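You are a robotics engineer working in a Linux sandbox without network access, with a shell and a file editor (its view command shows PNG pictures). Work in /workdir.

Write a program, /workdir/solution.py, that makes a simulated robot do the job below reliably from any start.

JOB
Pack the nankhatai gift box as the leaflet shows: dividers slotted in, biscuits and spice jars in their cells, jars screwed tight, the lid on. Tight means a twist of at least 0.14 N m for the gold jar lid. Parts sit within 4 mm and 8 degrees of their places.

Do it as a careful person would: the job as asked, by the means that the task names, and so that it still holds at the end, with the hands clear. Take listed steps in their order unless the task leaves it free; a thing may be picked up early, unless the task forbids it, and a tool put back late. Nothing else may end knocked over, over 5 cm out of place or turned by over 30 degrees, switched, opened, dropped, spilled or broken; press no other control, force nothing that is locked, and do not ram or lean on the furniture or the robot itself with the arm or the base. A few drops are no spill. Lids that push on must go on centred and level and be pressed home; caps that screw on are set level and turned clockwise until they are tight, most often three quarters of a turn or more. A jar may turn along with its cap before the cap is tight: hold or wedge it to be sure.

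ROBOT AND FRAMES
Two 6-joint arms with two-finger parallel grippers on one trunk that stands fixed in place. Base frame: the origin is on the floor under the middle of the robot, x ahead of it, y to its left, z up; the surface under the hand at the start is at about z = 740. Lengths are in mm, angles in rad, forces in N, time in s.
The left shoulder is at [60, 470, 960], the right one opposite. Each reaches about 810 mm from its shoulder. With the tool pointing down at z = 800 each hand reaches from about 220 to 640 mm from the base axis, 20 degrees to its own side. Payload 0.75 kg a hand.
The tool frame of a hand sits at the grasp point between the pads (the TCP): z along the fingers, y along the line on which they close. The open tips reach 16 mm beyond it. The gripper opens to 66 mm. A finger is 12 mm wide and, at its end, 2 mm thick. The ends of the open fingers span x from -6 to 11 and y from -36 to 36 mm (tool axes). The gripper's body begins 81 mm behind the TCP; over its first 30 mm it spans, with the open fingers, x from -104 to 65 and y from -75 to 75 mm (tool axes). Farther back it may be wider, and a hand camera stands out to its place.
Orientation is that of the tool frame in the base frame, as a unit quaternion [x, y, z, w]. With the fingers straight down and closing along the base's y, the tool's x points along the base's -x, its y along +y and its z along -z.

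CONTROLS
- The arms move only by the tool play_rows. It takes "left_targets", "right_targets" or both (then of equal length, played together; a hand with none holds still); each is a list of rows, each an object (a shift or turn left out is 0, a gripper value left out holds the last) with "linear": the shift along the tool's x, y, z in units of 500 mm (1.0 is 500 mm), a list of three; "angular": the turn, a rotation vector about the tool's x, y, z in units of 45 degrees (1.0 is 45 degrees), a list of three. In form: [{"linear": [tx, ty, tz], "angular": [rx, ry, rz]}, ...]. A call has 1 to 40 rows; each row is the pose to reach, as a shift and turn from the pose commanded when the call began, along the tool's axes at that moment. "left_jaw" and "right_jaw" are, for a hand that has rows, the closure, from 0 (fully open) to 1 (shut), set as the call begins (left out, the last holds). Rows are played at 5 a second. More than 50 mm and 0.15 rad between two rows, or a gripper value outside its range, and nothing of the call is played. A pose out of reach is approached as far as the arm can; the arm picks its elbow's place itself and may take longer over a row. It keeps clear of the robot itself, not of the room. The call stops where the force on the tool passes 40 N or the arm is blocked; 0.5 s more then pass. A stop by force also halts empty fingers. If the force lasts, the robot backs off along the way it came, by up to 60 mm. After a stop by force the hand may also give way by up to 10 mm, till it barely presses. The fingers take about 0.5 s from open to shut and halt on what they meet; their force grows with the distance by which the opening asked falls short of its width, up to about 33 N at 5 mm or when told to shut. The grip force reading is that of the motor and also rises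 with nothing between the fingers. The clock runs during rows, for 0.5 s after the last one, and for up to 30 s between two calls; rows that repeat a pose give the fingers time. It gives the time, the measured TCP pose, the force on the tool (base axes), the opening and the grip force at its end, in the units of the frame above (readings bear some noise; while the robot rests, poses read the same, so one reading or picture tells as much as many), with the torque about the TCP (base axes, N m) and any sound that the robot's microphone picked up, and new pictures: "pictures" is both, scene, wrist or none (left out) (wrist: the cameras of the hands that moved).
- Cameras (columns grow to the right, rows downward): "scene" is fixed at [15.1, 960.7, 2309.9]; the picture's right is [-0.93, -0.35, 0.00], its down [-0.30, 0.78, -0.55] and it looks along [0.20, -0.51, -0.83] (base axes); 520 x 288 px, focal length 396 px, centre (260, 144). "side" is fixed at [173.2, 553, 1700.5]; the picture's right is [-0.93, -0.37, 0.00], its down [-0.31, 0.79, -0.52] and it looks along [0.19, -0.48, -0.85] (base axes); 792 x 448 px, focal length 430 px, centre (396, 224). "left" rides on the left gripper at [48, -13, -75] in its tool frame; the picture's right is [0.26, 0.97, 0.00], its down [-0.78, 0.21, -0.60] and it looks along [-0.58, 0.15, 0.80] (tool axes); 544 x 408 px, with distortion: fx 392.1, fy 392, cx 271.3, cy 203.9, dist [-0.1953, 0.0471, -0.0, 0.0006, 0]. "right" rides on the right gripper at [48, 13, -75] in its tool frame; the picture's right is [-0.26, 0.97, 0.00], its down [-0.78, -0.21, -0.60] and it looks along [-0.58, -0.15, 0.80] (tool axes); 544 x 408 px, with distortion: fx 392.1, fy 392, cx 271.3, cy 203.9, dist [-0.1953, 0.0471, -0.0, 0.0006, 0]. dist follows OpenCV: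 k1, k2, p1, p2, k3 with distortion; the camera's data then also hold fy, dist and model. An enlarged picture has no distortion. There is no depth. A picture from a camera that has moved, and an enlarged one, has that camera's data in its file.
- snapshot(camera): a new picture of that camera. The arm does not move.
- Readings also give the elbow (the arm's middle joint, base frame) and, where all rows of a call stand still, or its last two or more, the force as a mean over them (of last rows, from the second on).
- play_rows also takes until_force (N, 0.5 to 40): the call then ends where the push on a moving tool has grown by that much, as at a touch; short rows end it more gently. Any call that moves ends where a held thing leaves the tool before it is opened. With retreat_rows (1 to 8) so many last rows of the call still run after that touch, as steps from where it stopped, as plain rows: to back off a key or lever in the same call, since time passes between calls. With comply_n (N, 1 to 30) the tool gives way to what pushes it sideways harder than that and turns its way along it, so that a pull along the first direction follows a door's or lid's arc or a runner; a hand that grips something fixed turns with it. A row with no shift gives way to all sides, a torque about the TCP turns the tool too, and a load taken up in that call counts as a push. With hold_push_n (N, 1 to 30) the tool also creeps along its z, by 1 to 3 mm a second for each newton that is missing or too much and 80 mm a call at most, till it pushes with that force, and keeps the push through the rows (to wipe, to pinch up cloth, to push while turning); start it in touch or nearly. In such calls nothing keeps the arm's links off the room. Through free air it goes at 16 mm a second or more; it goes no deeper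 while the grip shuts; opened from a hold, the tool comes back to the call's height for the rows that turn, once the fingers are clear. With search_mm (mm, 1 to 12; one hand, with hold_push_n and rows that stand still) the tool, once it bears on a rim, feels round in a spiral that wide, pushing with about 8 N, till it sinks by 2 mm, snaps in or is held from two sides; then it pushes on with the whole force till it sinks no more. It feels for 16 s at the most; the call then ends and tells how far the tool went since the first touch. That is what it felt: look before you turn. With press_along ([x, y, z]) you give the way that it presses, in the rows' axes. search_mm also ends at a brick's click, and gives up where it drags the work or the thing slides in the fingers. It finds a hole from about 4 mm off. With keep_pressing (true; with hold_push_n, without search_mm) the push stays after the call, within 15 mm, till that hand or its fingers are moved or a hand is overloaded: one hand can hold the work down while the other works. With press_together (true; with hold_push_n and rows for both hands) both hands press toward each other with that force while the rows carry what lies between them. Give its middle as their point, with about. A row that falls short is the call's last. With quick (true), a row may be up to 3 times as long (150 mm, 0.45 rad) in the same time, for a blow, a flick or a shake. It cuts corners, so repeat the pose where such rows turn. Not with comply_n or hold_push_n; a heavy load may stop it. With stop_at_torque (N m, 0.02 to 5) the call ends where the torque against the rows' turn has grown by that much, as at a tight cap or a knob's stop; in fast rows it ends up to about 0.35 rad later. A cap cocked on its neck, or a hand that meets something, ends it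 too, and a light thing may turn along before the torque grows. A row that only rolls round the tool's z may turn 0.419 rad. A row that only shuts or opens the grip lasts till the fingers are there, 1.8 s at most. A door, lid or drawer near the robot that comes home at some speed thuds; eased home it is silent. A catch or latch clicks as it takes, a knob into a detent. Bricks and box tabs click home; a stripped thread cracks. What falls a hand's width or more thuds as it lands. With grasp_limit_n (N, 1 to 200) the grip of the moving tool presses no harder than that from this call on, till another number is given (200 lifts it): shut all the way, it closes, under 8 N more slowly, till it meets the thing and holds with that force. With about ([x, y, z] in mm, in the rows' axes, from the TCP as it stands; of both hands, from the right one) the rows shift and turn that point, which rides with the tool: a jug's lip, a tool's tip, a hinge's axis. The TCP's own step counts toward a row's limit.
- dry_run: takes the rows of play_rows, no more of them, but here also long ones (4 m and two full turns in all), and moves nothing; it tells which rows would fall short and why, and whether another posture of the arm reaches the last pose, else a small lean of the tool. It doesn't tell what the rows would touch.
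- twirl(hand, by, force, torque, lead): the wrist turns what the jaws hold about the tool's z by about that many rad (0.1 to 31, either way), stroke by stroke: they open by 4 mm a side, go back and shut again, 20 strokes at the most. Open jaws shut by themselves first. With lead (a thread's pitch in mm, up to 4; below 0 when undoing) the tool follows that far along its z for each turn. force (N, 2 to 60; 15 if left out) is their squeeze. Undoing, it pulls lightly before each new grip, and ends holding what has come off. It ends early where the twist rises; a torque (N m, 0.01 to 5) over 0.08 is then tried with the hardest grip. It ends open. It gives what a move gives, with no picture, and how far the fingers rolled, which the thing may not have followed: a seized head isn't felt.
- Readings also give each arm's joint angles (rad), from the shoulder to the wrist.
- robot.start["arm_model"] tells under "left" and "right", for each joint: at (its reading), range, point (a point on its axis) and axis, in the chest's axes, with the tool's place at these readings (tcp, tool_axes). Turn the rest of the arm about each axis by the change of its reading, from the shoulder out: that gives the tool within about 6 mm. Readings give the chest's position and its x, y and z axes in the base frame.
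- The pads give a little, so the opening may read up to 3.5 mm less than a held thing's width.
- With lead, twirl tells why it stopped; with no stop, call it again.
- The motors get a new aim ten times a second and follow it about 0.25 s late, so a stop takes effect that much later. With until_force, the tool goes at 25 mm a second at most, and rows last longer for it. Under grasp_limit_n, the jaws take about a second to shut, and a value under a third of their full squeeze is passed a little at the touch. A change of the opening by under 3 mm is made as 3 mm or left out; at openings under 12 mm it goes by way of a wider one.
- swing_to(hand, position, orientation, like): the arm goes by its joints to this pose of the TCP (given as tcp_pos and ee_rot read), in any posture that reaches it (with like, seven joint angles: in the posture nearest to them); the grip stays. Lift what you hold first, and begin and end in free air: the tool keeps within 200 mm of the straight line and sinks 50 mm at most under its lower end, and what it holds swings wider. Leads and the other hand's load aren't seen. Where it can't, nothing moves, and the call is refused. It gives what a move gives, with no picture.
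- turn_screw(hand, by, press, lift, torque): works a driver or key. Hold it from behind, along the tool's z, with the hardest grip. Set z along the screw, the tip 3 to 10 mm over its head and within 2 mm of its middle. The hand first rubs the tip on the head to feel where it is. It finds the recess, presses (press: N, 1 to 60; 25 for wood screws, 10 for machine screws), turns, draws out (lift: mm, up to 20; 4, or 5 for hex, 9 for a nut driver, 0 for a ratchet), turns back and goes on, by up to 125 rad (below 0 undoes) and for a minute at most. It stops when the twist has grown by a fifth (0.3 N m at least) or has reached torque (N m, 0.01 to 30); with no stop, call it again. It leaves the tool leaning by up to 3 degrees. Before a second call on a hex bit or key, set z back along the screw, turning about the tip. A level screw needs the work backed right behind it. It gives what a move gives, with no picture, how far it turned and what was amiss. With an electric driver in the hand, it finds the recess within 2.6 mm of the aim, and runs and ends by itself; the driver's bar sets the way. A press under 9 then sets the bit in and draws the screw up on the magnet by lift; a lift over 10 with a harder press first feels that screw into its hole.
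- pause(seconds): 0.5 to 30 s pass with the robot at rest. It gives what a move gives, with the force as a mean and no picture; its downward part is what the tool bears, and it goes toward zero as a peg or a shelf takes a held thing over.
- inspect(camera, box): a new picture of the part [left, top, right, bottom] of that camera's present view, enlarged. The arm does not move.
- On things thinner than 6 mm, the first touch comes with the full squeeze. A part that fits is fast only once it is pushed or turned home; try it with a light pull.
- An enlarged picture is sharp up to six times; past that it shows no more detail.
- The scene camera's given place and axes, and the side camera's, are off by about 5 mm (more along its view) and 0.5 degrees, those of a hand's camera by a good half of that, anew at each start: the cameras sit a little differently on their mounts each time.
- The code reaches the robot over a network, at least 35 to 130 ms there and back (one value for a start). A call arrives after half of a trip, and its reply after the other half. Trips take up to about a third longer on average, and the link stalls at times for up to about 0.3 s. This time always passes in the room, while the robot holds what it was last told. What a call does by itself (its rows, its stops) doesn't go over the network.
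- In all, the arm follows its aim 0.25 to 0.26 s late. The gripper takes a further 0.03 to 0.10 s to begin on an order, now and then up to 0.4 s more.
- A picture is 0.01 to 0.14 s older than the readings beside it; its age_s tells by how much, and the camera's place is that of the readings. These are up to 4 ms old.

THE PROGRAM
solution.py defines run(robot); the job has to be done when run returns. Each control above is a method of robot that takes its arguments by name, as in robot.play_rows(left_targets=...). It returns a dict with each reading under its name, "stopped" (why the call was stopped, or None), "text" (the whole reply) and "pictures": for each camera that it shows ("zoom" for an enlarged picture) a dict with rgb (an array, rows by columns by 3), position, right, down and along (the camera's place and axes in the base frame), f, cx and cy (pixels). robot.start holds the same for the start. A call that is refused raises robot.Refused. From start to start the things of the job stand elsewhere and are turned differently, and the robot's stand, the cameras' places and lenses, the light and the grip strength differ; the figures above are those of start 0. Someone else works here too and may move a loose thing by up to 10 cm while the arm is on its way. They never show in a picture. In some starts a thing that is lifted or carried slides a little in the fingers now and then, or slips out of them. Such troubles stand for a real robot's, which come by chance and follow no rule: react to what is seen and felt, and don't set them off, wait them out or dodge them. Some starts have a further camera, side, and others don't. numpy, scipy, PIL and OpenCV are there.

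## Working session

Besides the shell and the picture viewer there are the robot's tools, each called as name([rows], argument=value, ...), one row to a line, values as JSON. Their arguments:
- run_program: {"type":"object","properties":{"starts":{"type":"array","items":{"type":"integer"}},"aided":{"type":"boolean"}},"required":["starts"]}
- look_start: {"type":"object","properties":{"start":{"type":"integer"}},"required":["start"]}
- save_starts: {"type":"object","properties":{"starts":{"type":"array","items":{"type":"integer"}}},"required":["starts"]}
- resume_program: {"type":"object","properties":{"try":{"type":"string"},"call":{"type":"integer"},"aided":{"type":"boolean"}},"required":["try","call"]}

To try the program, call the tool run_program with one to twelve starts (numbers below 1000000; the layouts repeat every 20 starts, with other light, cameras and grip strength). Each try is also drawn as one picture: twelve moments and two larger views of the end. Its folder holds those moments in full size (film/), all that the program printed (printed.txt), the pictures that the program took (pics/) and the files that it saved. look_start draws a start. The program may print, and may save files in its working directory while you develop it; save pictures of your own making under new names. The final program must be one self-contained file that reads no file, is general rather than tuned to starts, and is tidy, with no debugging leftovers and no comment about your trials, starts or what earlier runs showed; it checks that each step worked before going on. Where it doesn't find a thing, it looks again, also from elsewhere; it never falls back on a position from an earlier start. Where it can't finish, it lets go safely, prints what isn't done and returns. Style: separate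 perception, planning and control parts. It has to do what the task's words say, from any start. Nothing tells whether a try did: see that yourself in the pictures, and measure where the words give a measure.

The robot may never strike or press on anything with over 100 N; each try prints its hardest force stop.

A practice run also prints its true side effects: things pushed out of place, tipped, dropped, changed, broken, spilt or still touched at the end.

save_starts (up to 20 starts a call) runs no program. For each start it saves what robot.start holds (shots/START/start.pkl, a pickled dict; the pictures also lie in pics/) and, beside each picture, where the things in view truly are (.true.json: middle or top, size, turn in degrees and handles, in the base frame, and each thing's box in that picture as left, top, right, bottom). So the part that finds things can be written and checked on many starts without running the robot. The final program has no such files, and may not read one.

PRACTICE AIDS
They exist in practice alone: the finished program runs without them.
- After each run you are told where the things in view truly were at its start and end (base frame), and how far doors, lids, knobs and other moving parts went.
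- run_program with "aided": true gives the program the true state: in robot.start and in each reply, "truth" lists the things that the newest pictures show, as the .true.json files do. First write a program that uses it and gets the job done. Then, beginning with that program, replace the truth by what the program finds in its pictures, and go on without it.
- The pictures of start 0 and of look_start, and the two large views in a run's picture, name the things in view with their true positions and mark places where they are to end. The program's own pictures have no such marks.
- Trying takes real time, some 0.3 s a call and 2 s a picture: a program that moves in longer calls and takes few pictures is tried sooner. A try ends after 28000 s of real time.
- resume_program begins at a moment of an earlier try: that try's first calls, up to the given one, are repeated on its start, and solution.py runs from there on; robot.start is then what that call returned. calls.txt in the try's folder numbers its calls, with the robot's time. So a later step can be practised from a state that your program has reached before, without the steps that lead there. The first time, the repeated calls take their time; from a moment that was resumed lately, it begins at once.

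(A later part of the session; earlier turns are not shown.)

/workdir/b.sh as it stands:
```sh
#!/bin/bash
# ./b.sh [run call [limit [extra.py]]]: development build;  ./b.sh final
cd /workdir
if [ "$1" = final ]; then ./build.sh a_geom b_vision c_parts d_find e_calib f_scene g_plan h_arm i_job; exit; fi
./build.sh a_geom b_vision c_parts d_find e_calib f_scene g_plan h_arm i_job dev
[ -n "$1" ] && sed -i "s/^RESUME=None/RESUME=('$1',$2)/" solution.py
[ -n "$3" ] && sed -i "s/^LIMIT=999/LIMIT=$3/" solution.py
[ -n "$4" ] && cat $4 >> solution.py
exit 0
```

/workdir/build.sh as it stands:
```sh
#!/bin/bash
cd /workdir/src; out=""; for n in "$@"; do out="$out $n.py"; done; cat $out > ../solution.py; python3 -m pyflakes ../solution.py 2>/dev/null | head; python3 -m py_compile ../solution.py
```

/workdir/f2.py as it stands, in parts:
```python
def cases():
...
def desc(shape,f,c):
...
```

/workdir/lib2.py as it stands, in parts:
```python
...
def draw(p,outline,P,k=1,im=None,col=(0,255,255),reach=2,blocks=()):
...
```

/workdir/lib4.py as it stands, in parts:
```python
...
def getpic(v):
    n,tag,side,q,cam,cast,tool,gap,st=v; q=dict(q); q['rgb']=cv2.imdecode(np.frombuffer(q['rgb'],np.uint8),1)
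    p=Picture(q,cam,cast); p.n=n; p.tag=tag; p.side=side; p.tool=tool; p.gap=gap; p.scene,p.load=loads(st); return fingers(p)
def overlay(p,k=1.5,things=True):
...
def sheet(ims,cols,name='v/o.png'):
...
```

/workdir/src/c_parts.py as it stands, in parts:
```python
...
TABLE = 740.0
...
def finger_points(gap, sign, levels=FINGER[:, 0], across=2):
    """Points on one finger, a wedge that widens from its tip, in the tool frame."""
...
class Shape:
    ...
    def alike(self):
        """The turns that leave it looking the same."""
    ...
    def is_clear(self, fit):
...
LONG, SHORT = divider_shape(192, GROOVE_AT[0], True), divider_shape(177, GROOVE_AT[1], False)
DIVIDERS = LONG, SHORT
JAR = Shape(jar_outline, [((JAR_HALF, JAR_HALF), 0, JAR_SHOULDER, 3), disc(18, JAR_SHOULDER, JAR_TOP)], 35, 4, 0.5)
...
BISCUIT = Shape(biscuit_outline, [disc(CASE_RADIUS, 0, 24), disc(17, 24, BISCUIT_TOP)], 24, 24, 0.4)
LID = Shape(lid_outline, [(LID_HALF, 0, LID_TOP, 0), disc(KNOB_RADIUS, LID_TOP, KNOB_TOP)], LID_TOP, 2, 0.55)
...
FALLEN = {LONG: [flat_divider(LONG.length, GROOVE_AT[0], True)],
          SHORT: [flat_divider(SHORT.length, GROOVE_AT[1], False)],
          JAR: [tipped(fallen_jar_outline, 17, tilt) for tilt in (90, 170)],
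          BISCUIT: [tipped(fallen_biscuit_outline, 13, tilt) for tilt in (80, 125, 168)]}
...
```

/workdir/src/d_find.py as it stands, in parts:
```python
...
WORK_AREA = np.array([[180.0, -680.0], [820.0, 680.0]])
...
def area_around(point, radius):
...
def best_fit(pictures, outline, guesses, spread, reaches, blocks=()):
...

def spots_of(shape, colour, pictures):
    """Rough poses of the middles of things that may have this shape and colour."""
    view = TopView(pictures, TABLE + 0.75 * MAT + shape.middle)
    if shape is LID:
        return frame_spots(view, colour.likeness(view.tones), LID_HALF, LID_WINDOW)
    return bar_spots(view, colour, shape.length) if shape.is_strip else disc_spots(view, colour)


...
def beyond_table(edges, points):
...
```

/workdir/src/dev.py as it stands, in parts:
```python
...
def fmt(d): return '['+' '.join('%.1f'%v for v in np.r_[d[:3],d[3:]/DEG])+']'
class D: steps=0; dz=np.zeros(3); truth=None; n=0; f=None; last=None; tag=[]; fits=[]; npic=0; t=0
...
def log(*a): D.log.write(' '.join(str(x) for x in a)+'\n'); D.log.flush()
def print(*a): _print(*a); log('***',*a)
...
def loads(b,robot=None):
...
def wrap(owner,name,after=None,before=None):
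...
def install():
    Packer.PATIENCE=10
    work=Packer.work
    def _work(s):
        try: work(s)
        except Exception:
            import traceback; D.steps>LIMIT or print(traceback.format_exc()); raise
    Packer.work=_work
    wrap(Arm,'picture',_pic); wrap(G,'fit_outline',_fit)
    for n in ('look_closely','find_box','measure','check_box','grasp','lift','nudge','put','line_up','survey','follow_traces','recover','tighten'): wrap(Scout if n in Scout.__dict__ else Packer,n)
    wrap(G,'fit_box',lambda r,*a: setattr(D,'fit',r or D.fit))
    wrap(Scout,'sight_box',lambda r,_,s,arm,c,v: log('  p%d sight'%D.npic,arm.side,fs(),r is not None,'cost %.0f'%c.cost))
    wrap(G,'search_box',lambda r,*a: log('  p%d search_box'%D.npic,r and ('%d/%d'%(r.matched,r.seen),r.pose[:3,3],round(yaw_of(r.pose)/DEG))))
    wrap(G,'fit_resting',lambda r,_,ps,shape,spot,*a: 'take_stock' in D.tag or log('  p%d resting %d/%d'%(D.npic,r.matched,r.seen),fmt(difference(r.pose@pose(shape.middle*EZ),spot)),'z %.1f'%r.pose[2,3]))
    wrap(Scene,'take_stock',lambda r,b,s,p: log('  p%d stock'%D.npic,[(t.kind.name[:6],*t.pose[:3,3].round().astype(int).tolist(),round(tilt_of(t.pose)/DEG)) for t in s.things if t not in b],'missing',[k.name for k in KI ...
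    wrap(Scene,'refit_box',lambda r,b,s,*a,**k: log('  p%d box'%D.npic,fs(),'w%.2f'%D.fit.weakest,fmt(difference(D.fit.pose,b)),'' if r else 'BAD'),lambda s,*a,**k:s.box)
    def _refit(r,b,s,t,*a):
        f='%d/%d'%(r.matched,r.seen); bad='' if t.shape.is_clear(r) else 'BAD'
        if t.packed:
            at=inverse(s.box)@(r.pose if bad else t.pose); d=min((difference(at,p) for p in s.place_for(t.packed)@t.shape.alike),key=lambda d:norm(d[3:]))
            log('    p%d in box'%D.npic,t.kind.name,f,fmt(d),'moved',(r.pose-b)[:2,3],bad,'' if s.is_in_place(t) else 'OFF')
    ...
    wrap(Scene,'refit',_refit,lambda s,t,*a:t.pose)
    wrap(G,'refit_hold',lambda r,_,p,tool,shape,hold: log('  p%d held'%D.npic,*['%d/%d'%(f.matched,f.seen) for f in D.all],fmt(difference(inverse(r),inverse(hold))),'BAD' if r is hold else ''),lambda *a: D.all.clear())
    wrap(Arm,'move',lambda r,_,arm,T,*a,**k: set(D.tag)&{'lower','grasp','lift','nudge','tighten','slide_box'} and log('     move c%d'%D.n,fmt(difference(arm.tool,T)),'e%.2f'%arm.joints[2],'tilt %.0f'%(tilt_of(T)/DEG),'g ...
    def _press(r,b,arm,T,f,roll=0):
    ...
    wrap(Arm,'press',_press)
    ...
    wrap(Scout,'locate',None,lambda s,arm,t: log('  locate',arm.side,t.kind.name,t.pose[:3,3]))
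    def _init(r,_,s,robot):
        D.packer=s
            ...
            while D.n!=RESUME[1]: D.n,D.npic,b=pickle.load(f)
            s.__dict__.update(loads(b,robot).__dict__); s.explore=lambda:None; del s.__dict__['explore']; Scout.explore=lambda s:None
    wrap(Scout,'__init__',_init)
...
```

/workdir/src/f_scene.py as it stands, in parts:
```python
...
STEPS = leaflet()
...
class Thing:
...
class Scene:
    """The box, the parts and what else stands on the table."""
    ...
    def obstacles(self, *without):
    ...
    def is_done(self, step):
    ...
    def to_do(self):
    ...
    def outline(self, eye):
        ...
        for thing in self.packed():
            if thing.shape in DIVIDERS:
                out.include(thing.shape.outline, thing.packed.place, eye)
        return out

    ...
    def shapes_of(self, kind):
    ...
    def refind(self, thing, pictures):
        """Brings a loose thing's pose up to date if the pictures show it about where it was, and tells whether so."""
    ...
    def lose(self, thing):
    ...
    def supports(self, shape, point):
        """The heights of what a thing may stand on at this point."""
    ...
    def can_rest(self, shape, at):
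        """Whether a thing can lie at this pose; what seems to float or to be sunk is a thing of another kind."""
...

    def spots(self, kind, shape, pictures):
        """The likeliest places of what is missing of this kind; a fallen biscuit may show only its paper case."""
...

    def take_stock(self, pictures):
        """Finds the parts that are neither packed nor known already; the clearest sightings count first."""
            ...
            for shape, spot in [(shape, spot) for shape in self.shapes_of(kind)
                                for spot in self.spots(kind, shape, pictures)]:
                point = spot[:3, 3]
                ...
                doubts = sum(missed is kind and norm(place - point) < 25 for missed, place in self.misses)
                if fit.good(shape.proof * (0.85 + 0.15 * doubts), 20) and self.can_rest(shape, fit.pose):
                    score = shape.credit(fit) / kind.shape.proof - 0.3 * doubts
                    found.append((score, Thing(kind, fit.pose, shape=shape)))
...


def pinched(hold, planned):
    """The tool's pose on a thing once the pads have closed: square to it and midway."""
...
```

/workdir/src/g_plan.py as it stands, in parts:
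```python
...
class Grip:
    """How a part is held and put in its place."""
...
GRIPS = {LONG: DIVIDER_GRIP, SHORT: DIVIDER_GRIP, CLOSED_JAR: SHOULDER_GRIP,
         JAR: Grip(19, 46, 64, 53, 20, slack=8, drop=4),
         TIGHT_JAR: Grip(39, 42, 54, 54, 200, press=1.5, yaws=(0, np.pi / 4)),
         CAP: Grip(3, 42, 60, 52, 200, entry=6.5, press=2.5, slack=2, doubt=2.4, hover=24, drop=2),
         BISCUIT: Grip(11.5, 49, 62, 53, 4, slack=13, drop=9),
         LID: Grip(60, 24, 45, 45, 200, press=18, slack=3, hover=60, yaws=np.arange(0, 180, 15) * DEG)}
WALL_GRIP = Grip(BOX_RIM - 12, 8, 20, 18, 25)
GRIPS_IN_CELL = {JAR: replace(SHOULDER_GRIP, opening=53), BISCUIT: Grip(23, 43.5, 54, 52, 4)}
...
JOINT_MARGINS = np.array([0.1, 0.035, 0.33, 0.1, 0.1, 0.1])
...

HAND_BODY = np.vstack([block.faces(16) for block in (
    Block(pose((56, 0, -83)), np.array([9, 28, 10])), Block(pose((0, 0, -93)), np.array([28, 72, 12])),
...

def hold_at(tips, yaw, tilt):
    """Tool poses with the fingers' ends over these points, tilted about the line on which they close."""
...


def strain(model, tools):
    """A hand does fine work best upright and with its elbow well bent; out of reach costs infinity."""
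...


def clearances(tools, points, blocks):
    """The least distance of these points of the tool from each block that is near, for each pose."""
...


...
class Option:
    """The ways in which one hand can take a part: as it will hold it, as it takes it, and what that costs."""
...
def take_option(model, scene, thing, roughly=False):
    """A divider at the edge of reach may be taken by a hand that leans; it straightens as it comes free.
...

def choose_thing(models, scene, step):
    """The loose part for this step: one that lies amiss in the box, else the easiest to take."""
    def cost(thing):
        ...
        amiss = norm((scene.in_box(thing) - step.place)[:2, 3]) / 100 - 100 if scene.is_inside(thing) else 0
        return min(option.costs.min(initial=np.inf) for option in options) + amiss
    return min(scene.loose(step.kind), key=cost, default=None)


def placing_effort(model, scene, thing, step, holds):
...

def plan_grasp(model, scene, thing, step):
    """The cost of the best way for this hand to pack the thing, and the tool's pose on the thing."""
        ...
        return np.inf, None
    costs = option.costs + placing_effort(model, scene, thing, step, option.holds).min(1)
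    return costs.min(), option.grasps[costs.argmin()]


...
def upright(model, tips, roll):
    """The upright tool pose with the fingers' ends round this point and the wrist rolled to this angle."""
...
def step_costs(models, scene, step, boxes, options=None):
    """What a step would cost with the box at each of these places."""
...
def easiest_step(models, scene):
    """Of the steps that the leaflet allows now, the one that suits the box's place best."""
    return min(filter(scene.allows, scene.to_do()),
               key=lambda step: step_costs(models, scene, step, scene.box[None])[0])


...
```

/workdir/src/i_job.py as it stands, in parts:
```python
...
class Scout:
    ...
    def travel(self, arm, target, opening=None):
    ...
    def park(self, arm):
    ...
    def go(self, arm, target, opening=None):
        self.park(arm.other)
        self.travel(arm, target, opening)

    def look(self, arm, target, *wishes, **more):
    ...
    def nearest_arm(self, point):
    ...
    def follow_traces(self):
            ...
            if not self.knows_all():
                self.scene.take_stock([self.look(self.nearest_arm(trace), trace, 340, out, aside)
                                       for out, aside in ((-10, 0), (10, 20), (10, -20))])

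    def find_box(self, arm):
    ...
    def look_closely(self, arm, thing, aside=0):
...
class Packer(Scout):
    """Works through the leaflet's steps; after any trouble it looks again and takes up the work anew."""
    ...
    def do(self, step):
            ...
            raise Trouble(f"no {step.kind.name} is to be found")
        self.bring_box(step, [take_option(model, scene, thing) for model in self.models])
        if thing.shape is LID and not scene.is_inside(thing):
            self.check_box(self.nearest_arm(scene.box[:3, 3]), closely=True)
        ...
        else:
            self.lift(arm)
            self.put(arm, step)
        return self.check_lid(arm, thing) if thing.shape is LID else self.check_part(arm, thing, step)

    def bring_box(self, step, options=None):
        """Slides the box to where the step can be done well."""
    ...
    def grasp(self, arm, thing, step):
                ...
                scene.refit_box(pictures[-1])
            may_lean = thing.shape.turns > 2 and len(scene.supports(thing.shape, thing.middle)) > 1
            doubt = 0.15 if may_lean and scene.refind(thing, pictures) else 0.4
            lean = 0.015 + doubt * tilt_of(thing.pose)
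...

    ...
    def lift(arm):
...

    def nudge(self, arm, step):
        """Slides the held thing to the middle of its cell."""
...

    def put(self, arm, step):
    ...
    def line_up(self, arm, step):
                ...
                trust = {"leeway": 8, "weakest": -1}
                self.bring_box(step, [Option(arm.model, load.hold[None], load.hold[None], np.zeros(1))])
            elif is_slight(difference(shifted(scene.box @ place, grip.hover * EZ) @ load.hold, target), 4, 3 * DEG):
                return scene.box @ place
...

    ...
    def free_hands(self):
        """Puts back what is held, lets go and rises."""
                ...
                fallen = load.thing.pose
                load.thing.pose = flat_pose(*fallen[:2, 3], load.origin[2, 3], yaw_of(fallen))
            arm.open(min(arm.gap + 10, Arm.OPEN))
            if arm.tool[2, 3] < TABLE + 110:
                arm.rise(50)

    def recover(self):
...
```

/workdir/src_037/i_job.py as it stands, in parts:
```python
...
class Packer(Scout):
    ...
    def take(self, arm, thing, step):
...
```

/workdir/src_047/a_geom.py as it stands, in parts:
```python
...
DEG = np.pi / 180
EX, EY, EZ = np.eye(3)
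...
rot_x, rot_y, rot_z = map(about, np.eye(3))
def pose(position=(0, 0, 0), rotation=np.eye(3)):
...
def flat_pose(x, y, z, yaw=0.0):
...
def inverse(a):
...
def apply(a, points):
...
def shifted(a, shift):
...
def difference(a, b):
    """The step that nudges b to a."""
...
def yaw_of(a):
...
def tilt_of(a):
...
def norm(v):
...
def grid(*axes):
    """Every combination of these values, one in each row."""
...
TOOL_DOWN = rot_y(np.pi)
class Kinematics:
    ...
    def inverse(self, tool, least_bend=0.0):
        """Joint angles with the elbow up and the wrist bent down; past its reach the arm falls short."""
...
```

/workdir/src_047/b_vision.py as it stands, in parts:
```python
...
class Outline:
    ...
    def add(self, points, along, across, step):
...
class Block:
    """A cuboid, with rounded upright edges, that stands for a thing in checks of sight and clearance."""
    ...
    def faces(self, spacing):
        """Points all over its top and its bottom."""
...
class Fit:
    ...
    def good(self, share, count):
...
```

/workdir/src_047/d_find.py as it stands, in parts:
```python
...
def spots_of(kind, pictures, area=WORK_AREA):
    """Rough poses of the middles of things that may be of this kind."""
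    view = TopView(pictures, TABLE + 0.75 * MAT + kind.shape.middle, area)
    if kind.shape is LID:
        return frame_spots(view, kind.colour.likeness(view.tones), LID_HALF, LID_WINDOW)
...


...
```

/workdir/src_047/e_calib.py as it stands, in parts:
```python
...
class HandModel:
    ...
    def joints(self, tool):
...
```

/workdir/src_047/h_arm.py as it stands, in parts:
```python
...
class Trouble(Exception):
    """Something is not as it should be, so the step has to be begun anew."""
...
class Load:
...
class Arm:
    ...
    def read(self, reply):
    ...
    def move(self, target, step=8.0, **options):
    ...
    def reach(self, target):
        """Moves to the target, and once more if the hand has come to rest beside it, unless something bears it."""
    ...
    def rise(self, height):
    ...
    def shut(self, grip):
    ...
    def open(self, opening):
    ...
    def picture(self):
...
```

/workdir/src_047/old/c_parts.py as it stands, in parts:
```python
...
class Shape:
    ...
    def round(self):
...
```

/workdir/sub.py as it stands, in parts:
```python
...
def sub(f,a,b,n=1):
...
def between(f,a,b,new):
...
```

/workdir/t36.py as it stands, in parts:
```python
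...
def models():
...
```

View /workdir/v/o.png

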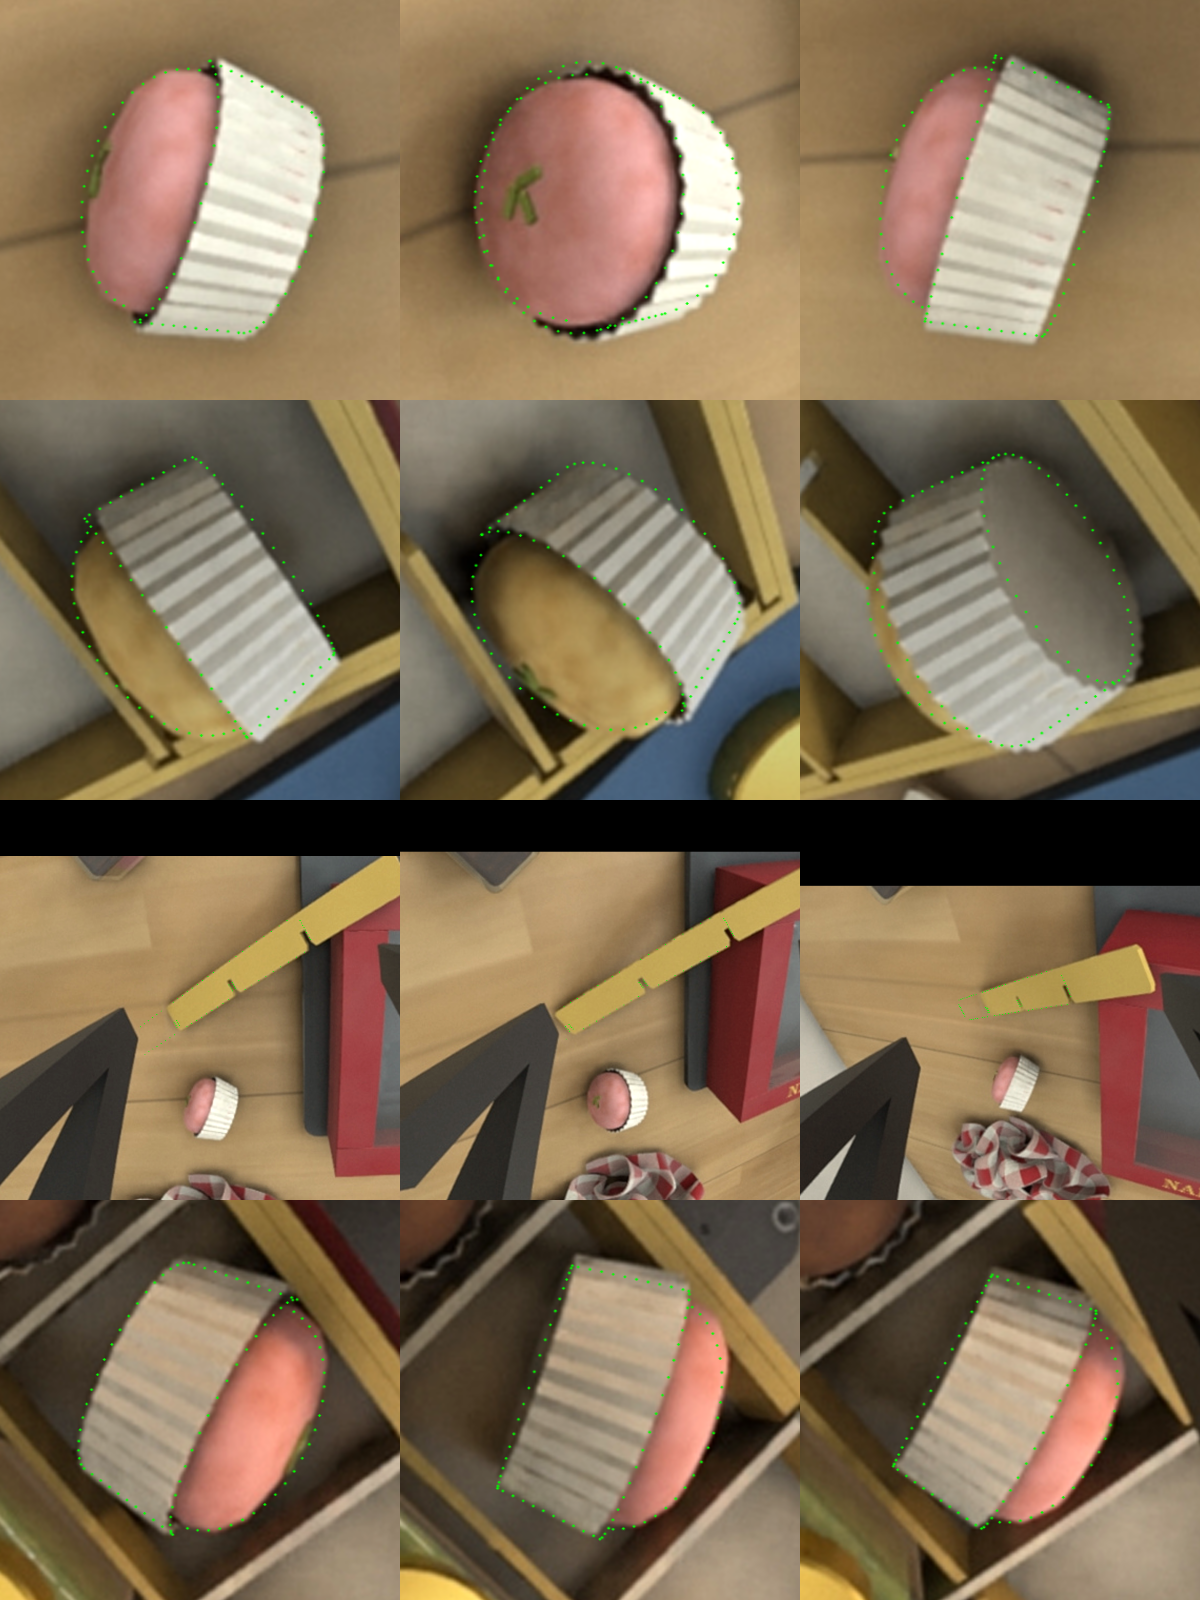

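```bash
cd /workdir; cat > t92.py <<'E'
from t53 import *
import lib4
exec(open('f2.py').read()); ims=[]; FITS={}
_fr=lib4.fit_resting
def fr(*a):
    f=_fr(*a); FITS[id(f.pose)]=(f,a[2]); return f
lib4.fit_resting=fr
for i,(n0,kind,c,tilt,far,near,sc) in enumerate(cases()):
    if n0 not in (84,66,102,174,156,138): continue
    sc.hand=[]; sc.upset={kind}; sc.misses=[]; sc.fixtures=[b for b in sc.fixtures if b.half[2] in (4,150)]
    sc.things=[t for t in sc.things if not (t.kind is kind and not t.packed and norm((t.middle-c)[:2])<60)]
    sc.missing=lambda k:int(k is kind and sum(t not in before for t in sc.things)<3); before=list(sc.things)
    sc.take_stock(far); new=[t for t in sc.things if t not in before]; im=None
    for t in new:
        f,s=FITS[id(t.pose)]; print(n0,kind.name,t.shape.is_fallen,desc(t.shape,f,c),'from spot %.0f'%norm(t.middle-s[:3,3]),'tilt %.0f'%(tilt_of(t.pose)/DEG))
        im=draw(far[0],t.shape.outline,t.pose,1,im,(0,255,0))
    ims.append(im)
sheet(ims,3)
E
python3 t92.py
```

```text
84 clove jar False 29/30=0.97 o307 t37 z745 from spot 16 tilt 37
84 clove jar False 25/35=0.71 o226 t28 z743 from spot 15 tilt 28
84 clove jar False 111/234=0.47 o14 t0 z739 from spot 10 tilt 0
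102 short divider True 246/246=1.00 o15 t93 z745 from spot 2 tilt 5
102 short divider True 48/48=1.00 o294 t51 z744 from spot 3 tilt 39
138 cardamom biscuit True 257/292=0.88 o4 t79 z753 from spot 13 tilt 35
138 cardamom biscuit True 38/45=0.84 o187 t119 z743 from spot 11 tilt 9
138 cardamom biscuit True 42/57=0.74 o209 t120 z746 from spot 8 tilt 18
156 cocoa biscuit True 255/282=0.90 o8 t178 z743 from spot 14 tilt 13
156 cocoa biscuit True 271/313=0.87 o81 t80 z747 from spot 8 tilt 6
174 long divider True 229/229=1.00 o13 t74 z751 from spot 6 tilt 16
174 long divider True 46/47=0.98 o212 t126 z765 from spot 25 tilt 40
174 long divider True 44/48=0.92 o317 t86 z762 from spot 25 tilt 8
66 short divider False 239/283=0.84 o44 t0 z748 from spot 3 tilt 0
66 short divider True 66/66=1.00 o278 t22 z746 from spot 16 tilt 68
66 short divider True 244/246=0.99 o14 t73 z752 from spot 6 tilt 17
```

View /workdir/v/o.png

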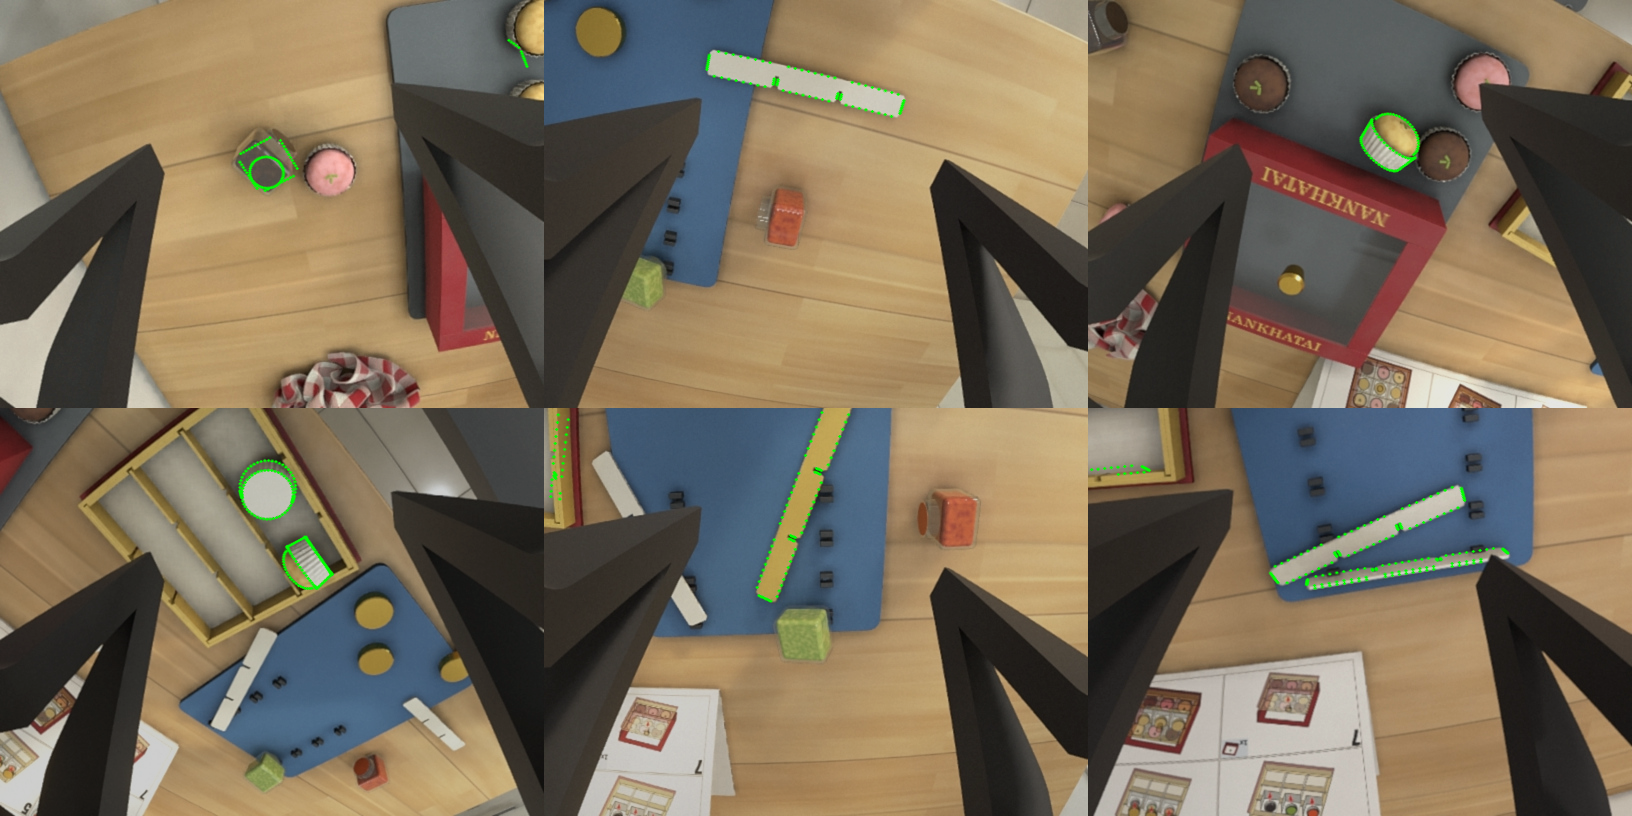

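```bash
cd /workdir; grep -n "area_around" src/*.py; cat > e15.py <<'E'
from sub import *
sub('d_','def spots_of(shape, colour, pictures):','def spots_of(shape, colour, pictures, area):')
sub('d_','shape.middle)\n    if shape is LID:','shape.middle, area)\n    if shape is LID:')
sub('f_','def spots(self, kind, shape, pictures):','def spots(self, kind, shape, pictures, area):')
sub('f_','spots_of(shape, colour, pictures)','spots_of(shape, colour, pictures, area)')
sub('f_','def take_stock(self, pictures):','def take_stock(self, pictures, area=WORK_AREA):')
sub('f_','self.spots(kind, shape, pictures)]','self.spots(kind, shape, pictures, area)]')
sub('f_','''                if fit.good(shape.proof * (0.85 + 0.15 * doubts), 20) and self.can_rest(shape, fit.pose):
''','''                is_seen = fit.good(shape.proof * (0.85 + 0.15 * doubts), 70 if shape.is_fallen else 20)
                if is_seen and self.can_rest(shape, fit.pose):
''')
sub('i_','''                self.scene.take_stock([self.look(self.nearest_arm(trace), trace, 340, out, aside)
                                       for out, aside in ((-10, 0), (10, 20), (10, -20))])
''','''                pictures = [self.look(self.nearest_arm(trace), trace, 340, out, aside)
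                            for out, aside in ((-10, 0), (10, 20), (10, -20))]
                self.scene.take_stock(pictures, area_around(trace, 170))
''')
# ---- planning
sub('g_','''WALL_GRIP = Grip(''','''FLAT_GRIP = Grip(-3, 21, 36, 36, 8, offsets=(-70, -50, 50, 70), yaws=(0, np.pi))
FALLEN_GRIPS = {LONG: FLAT_GRIP, SHORT: FLAT_GRIP, JAR: Grip(17, 46, 64, 64, 20, yaws=(0, np.pi)),
                BISCUIT: Grip(17, 48.5, 60, 60, 4, lifts=(0, 5), yaws=(0, np.pi))}
GRIPS.update({shape: FALLEN_GRIPS[standing] for standing in FALLEN for shape in FALLEN[standing]})
WALL_GRIP = Grip(''')
between('g_','HAND_BODY = ','def hold_at(','''HAND_BLOCKS = [Block(pose((56, 0, -83)), np.array([9, 28, 10])), Block(pose((0, 0, -93)), np.array([28, 72, 12])),
               Block(pose((-67, 0, -119)), np.array([37, 35, 16])), Block(pose((0, 0, -170)), np.array([42, 42, 30]))]
HAND_BODY = np.vstack([block.faces(16) for block in HAND_BLOCKS])


def hand_points(opening):
    levels = (16, 12, 8, 3, -3, -10, -18, -28, -38, -50, -70)
    return np.vstack([finger_points(opening, sign, levels, 4) for sign in (-1, 1)] + [HAND_BODY])


def hand_blocks(tool, opening):
    pieces = [finger_points(opening, sign, levels) for sign in (-1, 1)
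              for levels in ((16, 4), (4, -10), (-10, -30), (-30, -50), (-50, -70))]
    fingers = [Block(pose((piece.min(0) + piece.max(0)) / 2), np.ptp(piece, 0) / 2) for piece in pieces]
    return [Block(tool @ block.pose, block.half) for block in HAND_BLOCKS + fingers]


''')
between('g_','def strain(','def clearances(','''def stretch(model, tools):
    """A hand does fine work best with its elbow well bent; out of reach costs infinity."""
    q = model.joints(tools)
    low, high = model.kinematics.limits.T
    cost = (np.maximum(1.0 - q[..., 2], 0) / 0.27) ** 2 + 0.02 * q[..., 5] ** 2
    return np.where(np.all((q > low + JOINT_MARGINS) & (q < high - JOINT_MARGINS), -1), cost, np.inf)


def strain(model, tools):
    """The stretch, and more for a hand that isn't upright."""
    return stretch(model, tools) + (tilt_of(tools) / (22 * DEG)) ** 2


''')
sub('g_','''    costs = option.costs + placing_effort(model, scene, thing, step, option.holds).min(1)
    return costs.min(), option.grasps[costs.argmin()]
''','''    later = (offering_effort(model, thing, option.holds) if thing.shape.is_fallen
             else placing_effort(model, scene, thing, step, option.holds))
    costs = option.costs + later.min(1)
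    return costs.min(), option.grasps[costs.argmin()]
''')
sub('g_','''def plan_grasp(''','''def meeting_places():
    """Poses between the hands, high over the table, in which a part may go from one to the other."""
    x, y, yaw, tilt = grid((330, 380, 430), (-40, 0, 40), np.arange(0, 360, 15) * DEG, np.arange(-3, 4) * 12 * DEG).T
    return flat_pose(x, y, TABLE + 180, yaw) @ pose(rotation=rot_y(tilt))


def offering_effort(model, thing, holds):
    """What it costs to hold out a fallen part, for each hold and meeting place. The hand comes from its own side."""
    places, holds = meeting_places(), inverse(thing.shape.standing) @ holds
    tools = places @ holds[:, None]
    across = -np.sign(model.kinematics.shoulder[1]) * tools[..., 1, 2]
    from_above = np.maximum(-holds[:, 2, 2:3], 0)
    return (stretch(model, tools) + (np.maximum(0.7 - across, 0) / 0.15) ** 2 + (from_above / 0.1) ** 2
            + (tilt_of(places) / (15 * DEG)) ** 2)


def plan_handover(giver, taker, scene, load):
    """The pose of the tool that holds out a fallen part, and that of the other tool on the standing part."""
    thing, places = load.thing, meeting_places()
    grip, hold = GRIPS[thing.kind.shape], inverse(thing.shape.standing) @ load.hold
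    holds = hold_at(np.outer(grip.offsets[:3], EX) + grip.tips * EZ, 0.0, 0.0)
    grasps = (thing.kind.shape.alike[:, None] @ holds).reshape(-1, 4, 4)
    room = clearances(grasps, hand_points(grip.opening), hand_blocks(hold, load.grip.width)).min(1)
    costs = (offering_effort(giver, thing, load.hold[None]).T + stretch(taker, places[:, None] @ grasps)
             + (np.maximum(25 - room, 0) / 8) ** 2)
    for index in np.argsort(costs.min(1))[:40]:
        tool = places[index] @ hold
        if costs[index].min() < 40 and clearances(tool[None], HAND_BODY, scene.obstacles(thing)).min() > 15:
            return tool, grasps[costs[index].argmin()]
    return None


def plan_grasp(''')
sub('g_','''    """Of the steps that the leaflet allows now, the one that suits the box's place best."""
    return min(filter(scene.allows, scene.to_do()),
               key=lambda step: step_costs(models, scene, step, scene.box[None])[0])
''','''    """Of the steps that the leaflet allows now, the one that suits the box's place best. What fell goes first."""
    fallen = [thing.kind for thing in scene.things if thing.shape.is_fallen]
    return min(filter(scene.allows, scene.to_do()),
               key=lambda step: (step.kind not in fallen, step_costs(models, scene, step, scene.box[None])[0]))
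''')
sub('g_','''    """The loose part for this step: one that lies amiss in the box, else the easiest to take."""''','''    """The loose part for this step: one that lies amiss in the box or has fallen over, else the easiest to take."""''')
sub('g_','default=np.inf) for option in options) + amiss' if 0 else 'for option in options) + amiss','for option in options) + amiss - 50 * thing.shape.is_fallen')
# ---- control
sub('i_','''        self.park(arm.other)
        self.travel(arm, target, opening)''','''        if not self.scene.hand:
            self.park(arm.other)
        self.travel(arm, target, opening)''')
sub('i_','''        if thing.shape in DIVIDERS:
            facing =''','''        if thing.shape.is_strip:
            facing =''')
sub('i_','''        self.bring_box(step, [take_option(model, scene, thing) for model in self.models])
''','''        if not thing.shape.is_fallen:
            self.bring_box(step, [take_option(model, scene, thing) for model in self.models])
''')
sub('i_','''            self.lift(arm)
            self.put(arm, step)
''','''            self.lift(arm)
            if thing.shape.is_fallen:
                arm = self.hand_over(arm, step)
            self.put(arm, step)
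''')
sub('i_','''                self.bring_box(step, [Option(arm.model, load.hold[None], load.hold[None], np.zeros(1))])
''','''                self.bring_box(step, [held_option(arm.model, load.hold)])
''')
sub('g_','''def choose_thing(''','''def held_option(model, hold):
    return Option(model, hold[None], hold[None], np.zeros(1))


def choose_thing(''')
sub('i_','''            may_lean = thing.shape.turns > 2 and len(scene.supports(thing.shape, thing.middle)) > 1
''','''            may_lean = (len(scene.shapes_of(thing.kind)) > 1
                        or thing.shape.turns > 2 and len(scene.supports(thing.shape, thing.middle)) > 1)
''')
sub('i_','''    def nudge(self''','''    def hand_over(self, giver, step):
        """The hand holds out a fallen part upright. The other one, which is given back, takes it from above."""
        scene, taker, load = self.scene, giver.other, giver.load
        thing, grip = load.thing, GRIPS[step.kind.shape]
        plan = plan_handover(giver.model, taker.model, scene, load)
        if plan is None:
            raise Trouble(f"the {thing.kind.name} can't be handed over")
        tool, grasp = plan
        self.go(giver, tool)
        offered = Thing(thing.kind, thing.pose @ thing.shape.standing)
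        scene.hand = hand_blocks(giver.tool, giver.gap)
        try:
            self.approach(taker, offered, grasp)
            taker.shut(grip)
        except Trouble:
            taker.open(grip.opening)
            taker.move(taker.tool @ pose(-90 * EZ))
            raise
        finally:
            scene.hand = []
        thing.shape = offered.shape
        taker.load = Load(thing, grip, pinched(inverse(offered.pose) @ taker.tool, grasp), scene.box @ step.place)
        giver.open(load.grip.release)
        giver.move(giver.tool @ pose(-60 * EZ))
        self.bring_box(step, [held_option(taker.model, taker.load.hold)])
        taker.load.origin = scene.box @ step.place
        return taker

    def approach(self, arm, offered, grasp):
        """Brings the fingers round a part that the other hand holds out, by what the camera shows of it."""
        def see(pictures, spread, reaches):
            guesses = [shifted(offered.pose, spread[0] * way) for way in np.vstack([0 * EX, np.eye(3), -np.eye(3)])]
            fit = best_fit(pictures, offered.shape.outline, guesses, spread, reaches, self.scene.hand)
            if not offered.shape.is_clear(fit):
                raise Trouble(f"the {offered.kind.name} isn't seen in the other hand")
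            offered.pose = fit.pose

        grip = GRIPS[offered.shape]
        views = [self.look_closely(arm, offered, aside) for aside in (-15, 15)]
        see(views, [6, 6, 6, 0.15, 0.15, 0.15], (16, 10, 6, 3, 2))
        self.go(arm, offered.pose @ shifted(grasp, (offered.shape.top - grip.tips + 20) * EZ), grip.opening)
        see(views + [arm.picture()], [2, 2, 2, 0.04, 0.04, 0.04], (8, 4, 2))
        arm.reach(offered.pose @ grasp)

    def nudge(self''')
sub('i_','''                load.thing.pose = flat_pose(*fallen[:2, 3], load.origin[2, 3], yaw_of(fallen))
''','''                load.thing.pose = flat_pose(*fallen[:2, 3], load.origin[2, 3], yaw_of(fallen))
                self.scene.upset.add(load.thing.kind)
''')
s=open('src/dev.py').read()
s=s.replace("'recover','tighten'):","'recover','tighten','hand_over','approach'):")
s=s.replace("'tighten','slide_box'}","'tighten','slide_box','hand_over'}")
s=s.replace("lambda r,b,s,p: log('  p%d stock'%D.npic,[(t.kind.name[:6],","lambda r,b,s,*p: log('  p%d stock'%D.npic,[(t.kind.name[:6]+'*'*t.shape.is_fallen,").replace("lambda s,p:list(s.things)","lambda s,*p:list(s.things)")
s=s.replace("""log('  p%d resting %d/%d'%(D.npic,r.matched,r.seen),""","""log('  p%d resting%s %d/%d'%(D.npic,'*'*shape.is_fallen,r.matched,r.seen),""")
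s=s.replace("    def _init(","""    wrap(G,'best_fit',lambda r,_,ps,o,g,*a: 'approach' in D.tag and log('  p%d offered %d/%d'%(D.npic,r.matched,r.seen),fmt(difference(r.pose,g[0]))))
    wrap(G,'plan_handover',lambda r,_,g,t,sc,l: log('  HANDOVER',r and (r[0][:3,3],'z',(r[0][:3,2]*100).round(),'q',g.joints(r[0]),'taker',t.joints(r[0]@inverse(l.hold)@l.thing.shape.standing@r[1]))))
    def _init(""")
s=s.replace("s.__dict__.update(loads(b,robot).__dict__);","s.__dict__.update(loads(b,robot).__dict__); s.scene.__dict__.setdefault('upset',set()); s.scene.__dict__.setdefault('hand',[]);")
open('src/dev.py','w').write(s)
s=open('lib4.py').read()
s=s.replace("p.scene,p.load=loads(st);","p.scene,p.load=loads(st); p.scene.__dict__.setdefault('upset',set()); p.scene.__dict__.setdefault('hand',[]);")
open('lib4.py','w').write(s)
E
python3 e15.py
cat > t93.py <<'E'
from t53 import *
exec(open('f2.py').read())
f=open('runs/046_start209/ck.pkl','rb'); n=0
while n!=246: n,_,b=pickle.load(f)
pk=loads(b)
for i,(n0,kind,c,tilt,far,near,sc) in enumerate(cases()[:13]):
    if i%2!=int(sys.argv[1]): continue
    sc.upset={kind}; sc.misses=[]; sc.fixtures=[b for b in sc.fixtures if b.half[2] in (4,150)]
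    sc.things=[t for t in sc.things if not (t.kind is kind and not t.packed and norm((t.middle-c)[:2])<60)]
    sc.missing=lambda k:int(k is kind and not any(t not in before for t in sc.things)); before=list(sc.things); t0=time.time()
    sc.take_stock(far,area_around(c+[40,30,0],170)); t=[t for t in sc.things if t not in before][0]; sc.refind(t,near[:1])
    print(n0,kind.name,tilt,'%.0fs'%(time.time()-t0),t.shape.is_fallen,round(norm(t.middle-c)),flush=True)
    step=[s for s in STEPS if s.kind is kind][0]; t0=time.time()
    pl=[plan_grasp(m,sc,t,step) for m in pk.models]; k=int(np.argmin([p[0] for p in pl])); g,tk=pk.models[k],pk.models[1-k]; hold=pl[k][1]
    r=plan_handover(g,tk,sc,Load(t,GRIPS[t.shape],hold,t.pose))
    print('    cost %.1f %.1f'%(pl[0][0],pl[1][0]),'%.1fs'%(time.time()-t0),'pick tilt %.0f'%(tilt_of(t.pose@hold)/DEG),hold[:3,3])
    if r:
        S=r[0]@inverse(hold)@t.shape.standing; h=inverse(t.shape.standing)@hold
        print('    giver',k,r[0][:3,3],'z',(r[0][:3,2]*100).round(),'x',(r[0][:3,0]*100).round(),'q',g.joints(r[0]),'part tilt %.0f'%(tilt_of(S)/DEG),'taker q',tk.joints(S@r[1]),'room %.0f'%clearances(r[1][None],hand_points(GRIPS[kind.shape].opening),hand_blocks(h,GRIPS[t.shape].width)).min())
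E
python3 t93.py 0 > v/a.txt 2>&1 & python3 t93.py 1 > v/b.txt 2>&1; wait; cat v/a.txt v/b.txt
```

```text
src/d_find.py:56:def area_around(point, radius):
75 pistachio jar 160 4s True 13
    cost 3.5 inf 0.1s pick tilt 35 [-4.3  0.  34.6]
93 saffron jar 90 3s True 16
    cost 0.1 inf 0.1s pick tilt 4 [-2.  0. 33.]
    giver 0 [322.9 -32.9 935. ] z [ 71. -71.  -0.] x [  0.  -0. 100.] q [-1.3  0.6  2.   2.6  1.   0.3] part tilt 0 taker q [1.  0.6 1.1 0.  1.5 0.2] room 8
111 short divider 98 9s True 10
    cost 1.1 inf 0.2s pick tilt 4 [49.1  0.  13.7]
    giver 0 [280.9 -27.5 930.5] z [ 10. -99.  -0.] x [-99. -10.  -0.] q [-1.   0.5  2.  -2.6  1.   1.3] part tilt 0 taker q [1.  0.6 1.1 0.  1.5 1. ] room 24
129 cardamom biscuit 80 16s True 12
    cost 13.6 inf 0.1s pick tilt 19 [ 0.9  0.  33.7]
    giver 0 [337.4 -32.6 935.8] z [-71. -71.  -7.] x [   5.    5. -100.] q [-0.7  1.   1.  -1.5  1.6  2. ] part tilt 0 taker q [ 1.   0.6  1.1  0.   1.5 -1.4] room 6
147 rose biscuit 80 7s True 11
    cost inf 9.5 0.1s pick tilt 45 [-4.3  0.  39.6]
    giver 1 [332.3  31.2 926.5] z [-21.  79.  57.] x [-15.  55. -82.] q [ 0.8  1.1  1.5  2.4  1.8 -2.6] part tilt 36 taker q [-0.9  0.2  1.8 -0.5  0.5 -0.8] room 20
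165 cocoa biscuit 160 2s True 16
    cost inf 2.4 0.1s pick tilt 22 [ 4.   0.  33.5]
    giver 1 [380.   35.9 925.8] z [ 0. 74. 67.] x [  0.  67. -74.] q [ 0.8  1.1  1.3  2.6  1.8 -2.8] part tilt 24 taker q [-0.8  0.4  1.4 -0.3  1.  -0.6] room 19
183 long divider 76 9s True 6
    cost inf 0.9 0.2s pick tilt 13 [47.8  0.  14.9]
    giver 1 [373.4  64.1 930.5] z [-36.  93.  -0.] x [-93. -36.  -0.] q [ 0.7  0.9  1.3  1.8  1.3 -0.7] part tilt 0 taker q [-1.1  0.6  1.1 -0.   1.4  1.3] room 5
84 clove jar 90 5s True 4
    cost inf 0.6 0.0s pick tilt 6 [ 0.9  0.  33.7]
    giver 1 [337.6  32.4 937.9] z [-70.  70.  10.] x [ -7.   7. -99.] q [ 0.7  1.   1.   1.6  1.7 -2.1] part tilt 0 taker q [-1.   0.6  1.1 -0.   1.4  1.4] room 8
102 short divider 90 11s True 15
    cost 10.8 inf 0.2s pick tilt 10 [46.   0.  13.5]
    giver 0 [284.  -27.8 930.5] z [-21. -98.  -0.] x [-98.  21.  -0.] q [-0.9  0.6  1.9 -2.1  1.2  1.1] part tilt 0 taker q [1.  0.6 1.1 0.  1.5 1. ] room 10
120 rose biscuit 80 5s True 11
    cost inf 26.0 0.1s pick tilt 31 [ 5.   0.  33.5]
    giver 1 [330.   30.6 939.7] z [  0.  88. -47.] x [ -0. -47. -88.] q [ 0.9  0.4  1.8  1.6  0.6 -2. ] part tilt 0 taker q [-1.   0.6  1.1 -0.   1.4 -1. ] room -5
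138 cardamom biscuit 80 6s True 4
    cost inf 2.3 0.1s pick tilt 32 [-5.   0.  33.5]
    giver 1 [322.1  32.1 929.9] z [70. 70. 14.] x [-10. -10.  99.] q [ 1.2  0.7  2.  -2.6  1.2 -0.3] part tilt 0 taker q [-1.   0.6  1.1 -0.   1.4 -0.2] room 10
156 cocoa biscuit 180 15s True 7
    cost 19.1 20.7 0.2s pick tilt 25 [-7.5  0.  37.3]
    giver 0 [431.3   4.9 920.5] z [-22. -84.  50.] x [-13. -48. -87.] q [-0.6  1.1  1.2 -2.2  1.7  2.4] part tilt 36 taker q [0.8 0.5 1.4 0.4 0.8 0.8] room 23
174 long divider 67 10s True 13
    cost 12.9 inf 0.2s pick tilt 19 [-54.    0.   13.5]
    giver 0 [429.  -14.2 930.5] z [   5. -100.   -0.] x [-100.   -5.   -0.] q [-0.7  0.7  1.6 -2.1  1.   0.9] part tilt 0 taker q [0.9 0.6 1.  0.  1.5 0.7] room 29
```

```bash
cd /workdir; cat > xa.py <<'E'
SEED,PICK=1,'SJBB'
def _exp(s):
    sc=s.scene; rng=np.random.default_rng(SEED); Scene.allows=lambda *a:True
    for i,c in enumerate(PICK):
        shape={'S':SHORT,'L':LONG,'J':JAR,'B':BISCUIT,'b':BISCUIT,'U':BISCUIT}[c]
        cands=[t for t in sc.things if t.shape is shape and (bool(t.packed) != (shape is BISCUIT))]
        thing=cands[rng.integers(len(cands))]
        step=thing.packed or [x for x in sc.to_do() if x.kind is thing.kind][0]; thing.packed=None
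        try:
            arm=min(s.arms,key=lambda a:plan_grasp(a.model,sc,thing,step)[0])
            s.grasp(arm,thing,step); s.lift(arm); arm.rise(20); sgn=np.sign(arm.rest[1,3])
            for _ in range(3000):
                p=np.r_[rng.uniform(300,560),sgn*rng.uniform(-60,400),TABLE+20]
                if c=='b': p=apply(sc.box@[x for x in sc.to_do() if x.stage==6][rng.integers(2)].place,[0,0,34])
                elif beyond_table(sc.edges,p)>-70 or min(b.aside(p) for b in sc.obstacles(thing)[1:] if b.half[2]>4.5 or b.half[0]==106)<(60 if thing.shape in DIVIDERS else 40): continue
                t=0.25 if thing.shape in DIVIDERS else rng.uniform(*((110,125) if c=='U' else (65,85)))*DEG
                yaw=rng.uniform(-np.pi,np.pi)
                T=pose(p+(75+20*(c=='b')+40*(c=='U'))*EZ,rot_z(yaw)@(rot_x(t) if thing.shape in DIVIDERS else rot_y(-t))@TOOL_DOWN)
                if np.isfinite(strain(arm.model,T)) and arm.model.joints(T)[2]>.8 and arm.model.joints(T)[4]>.35 and clearances(T[None],hand_points(66),sc.obstacles(thing)).min()>8: break
            s.go(arm,T); arm.open(66); arm.rise(50)
            thing.pose=flat_pose(*p[:2],TABLE,yaw_of(thing.pose)); sc.upset.add(thing.kind); sc.lose(thing); sc.misses.pop(); s.recover()
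            ts=[x for x in D.truth if thing.kind.name in x['name']]; tr=min(ts,key=lambda x:norm((np.array(x['centre'])-p)[:2]))
            print('DROP',thing.kind.name,p,tr['centre'],tr['yaw'],tr['tilt'],'p%d'%D.npic)
        except Trouble as e:
            print('FAIL',thing.kind.name,e); s.free_hands(); continue
        for k in range(4):
            if sc.is_done(step): break
            try: s.do(step)
            except Trouble as e: print('Trouble',e); s.recover()
        print('RESULT',c,sc.is_done(step),k)
Packer.work=_exp
E
./b.sh 046_start209 246 999 xa.py
```

```text
(no output)
```

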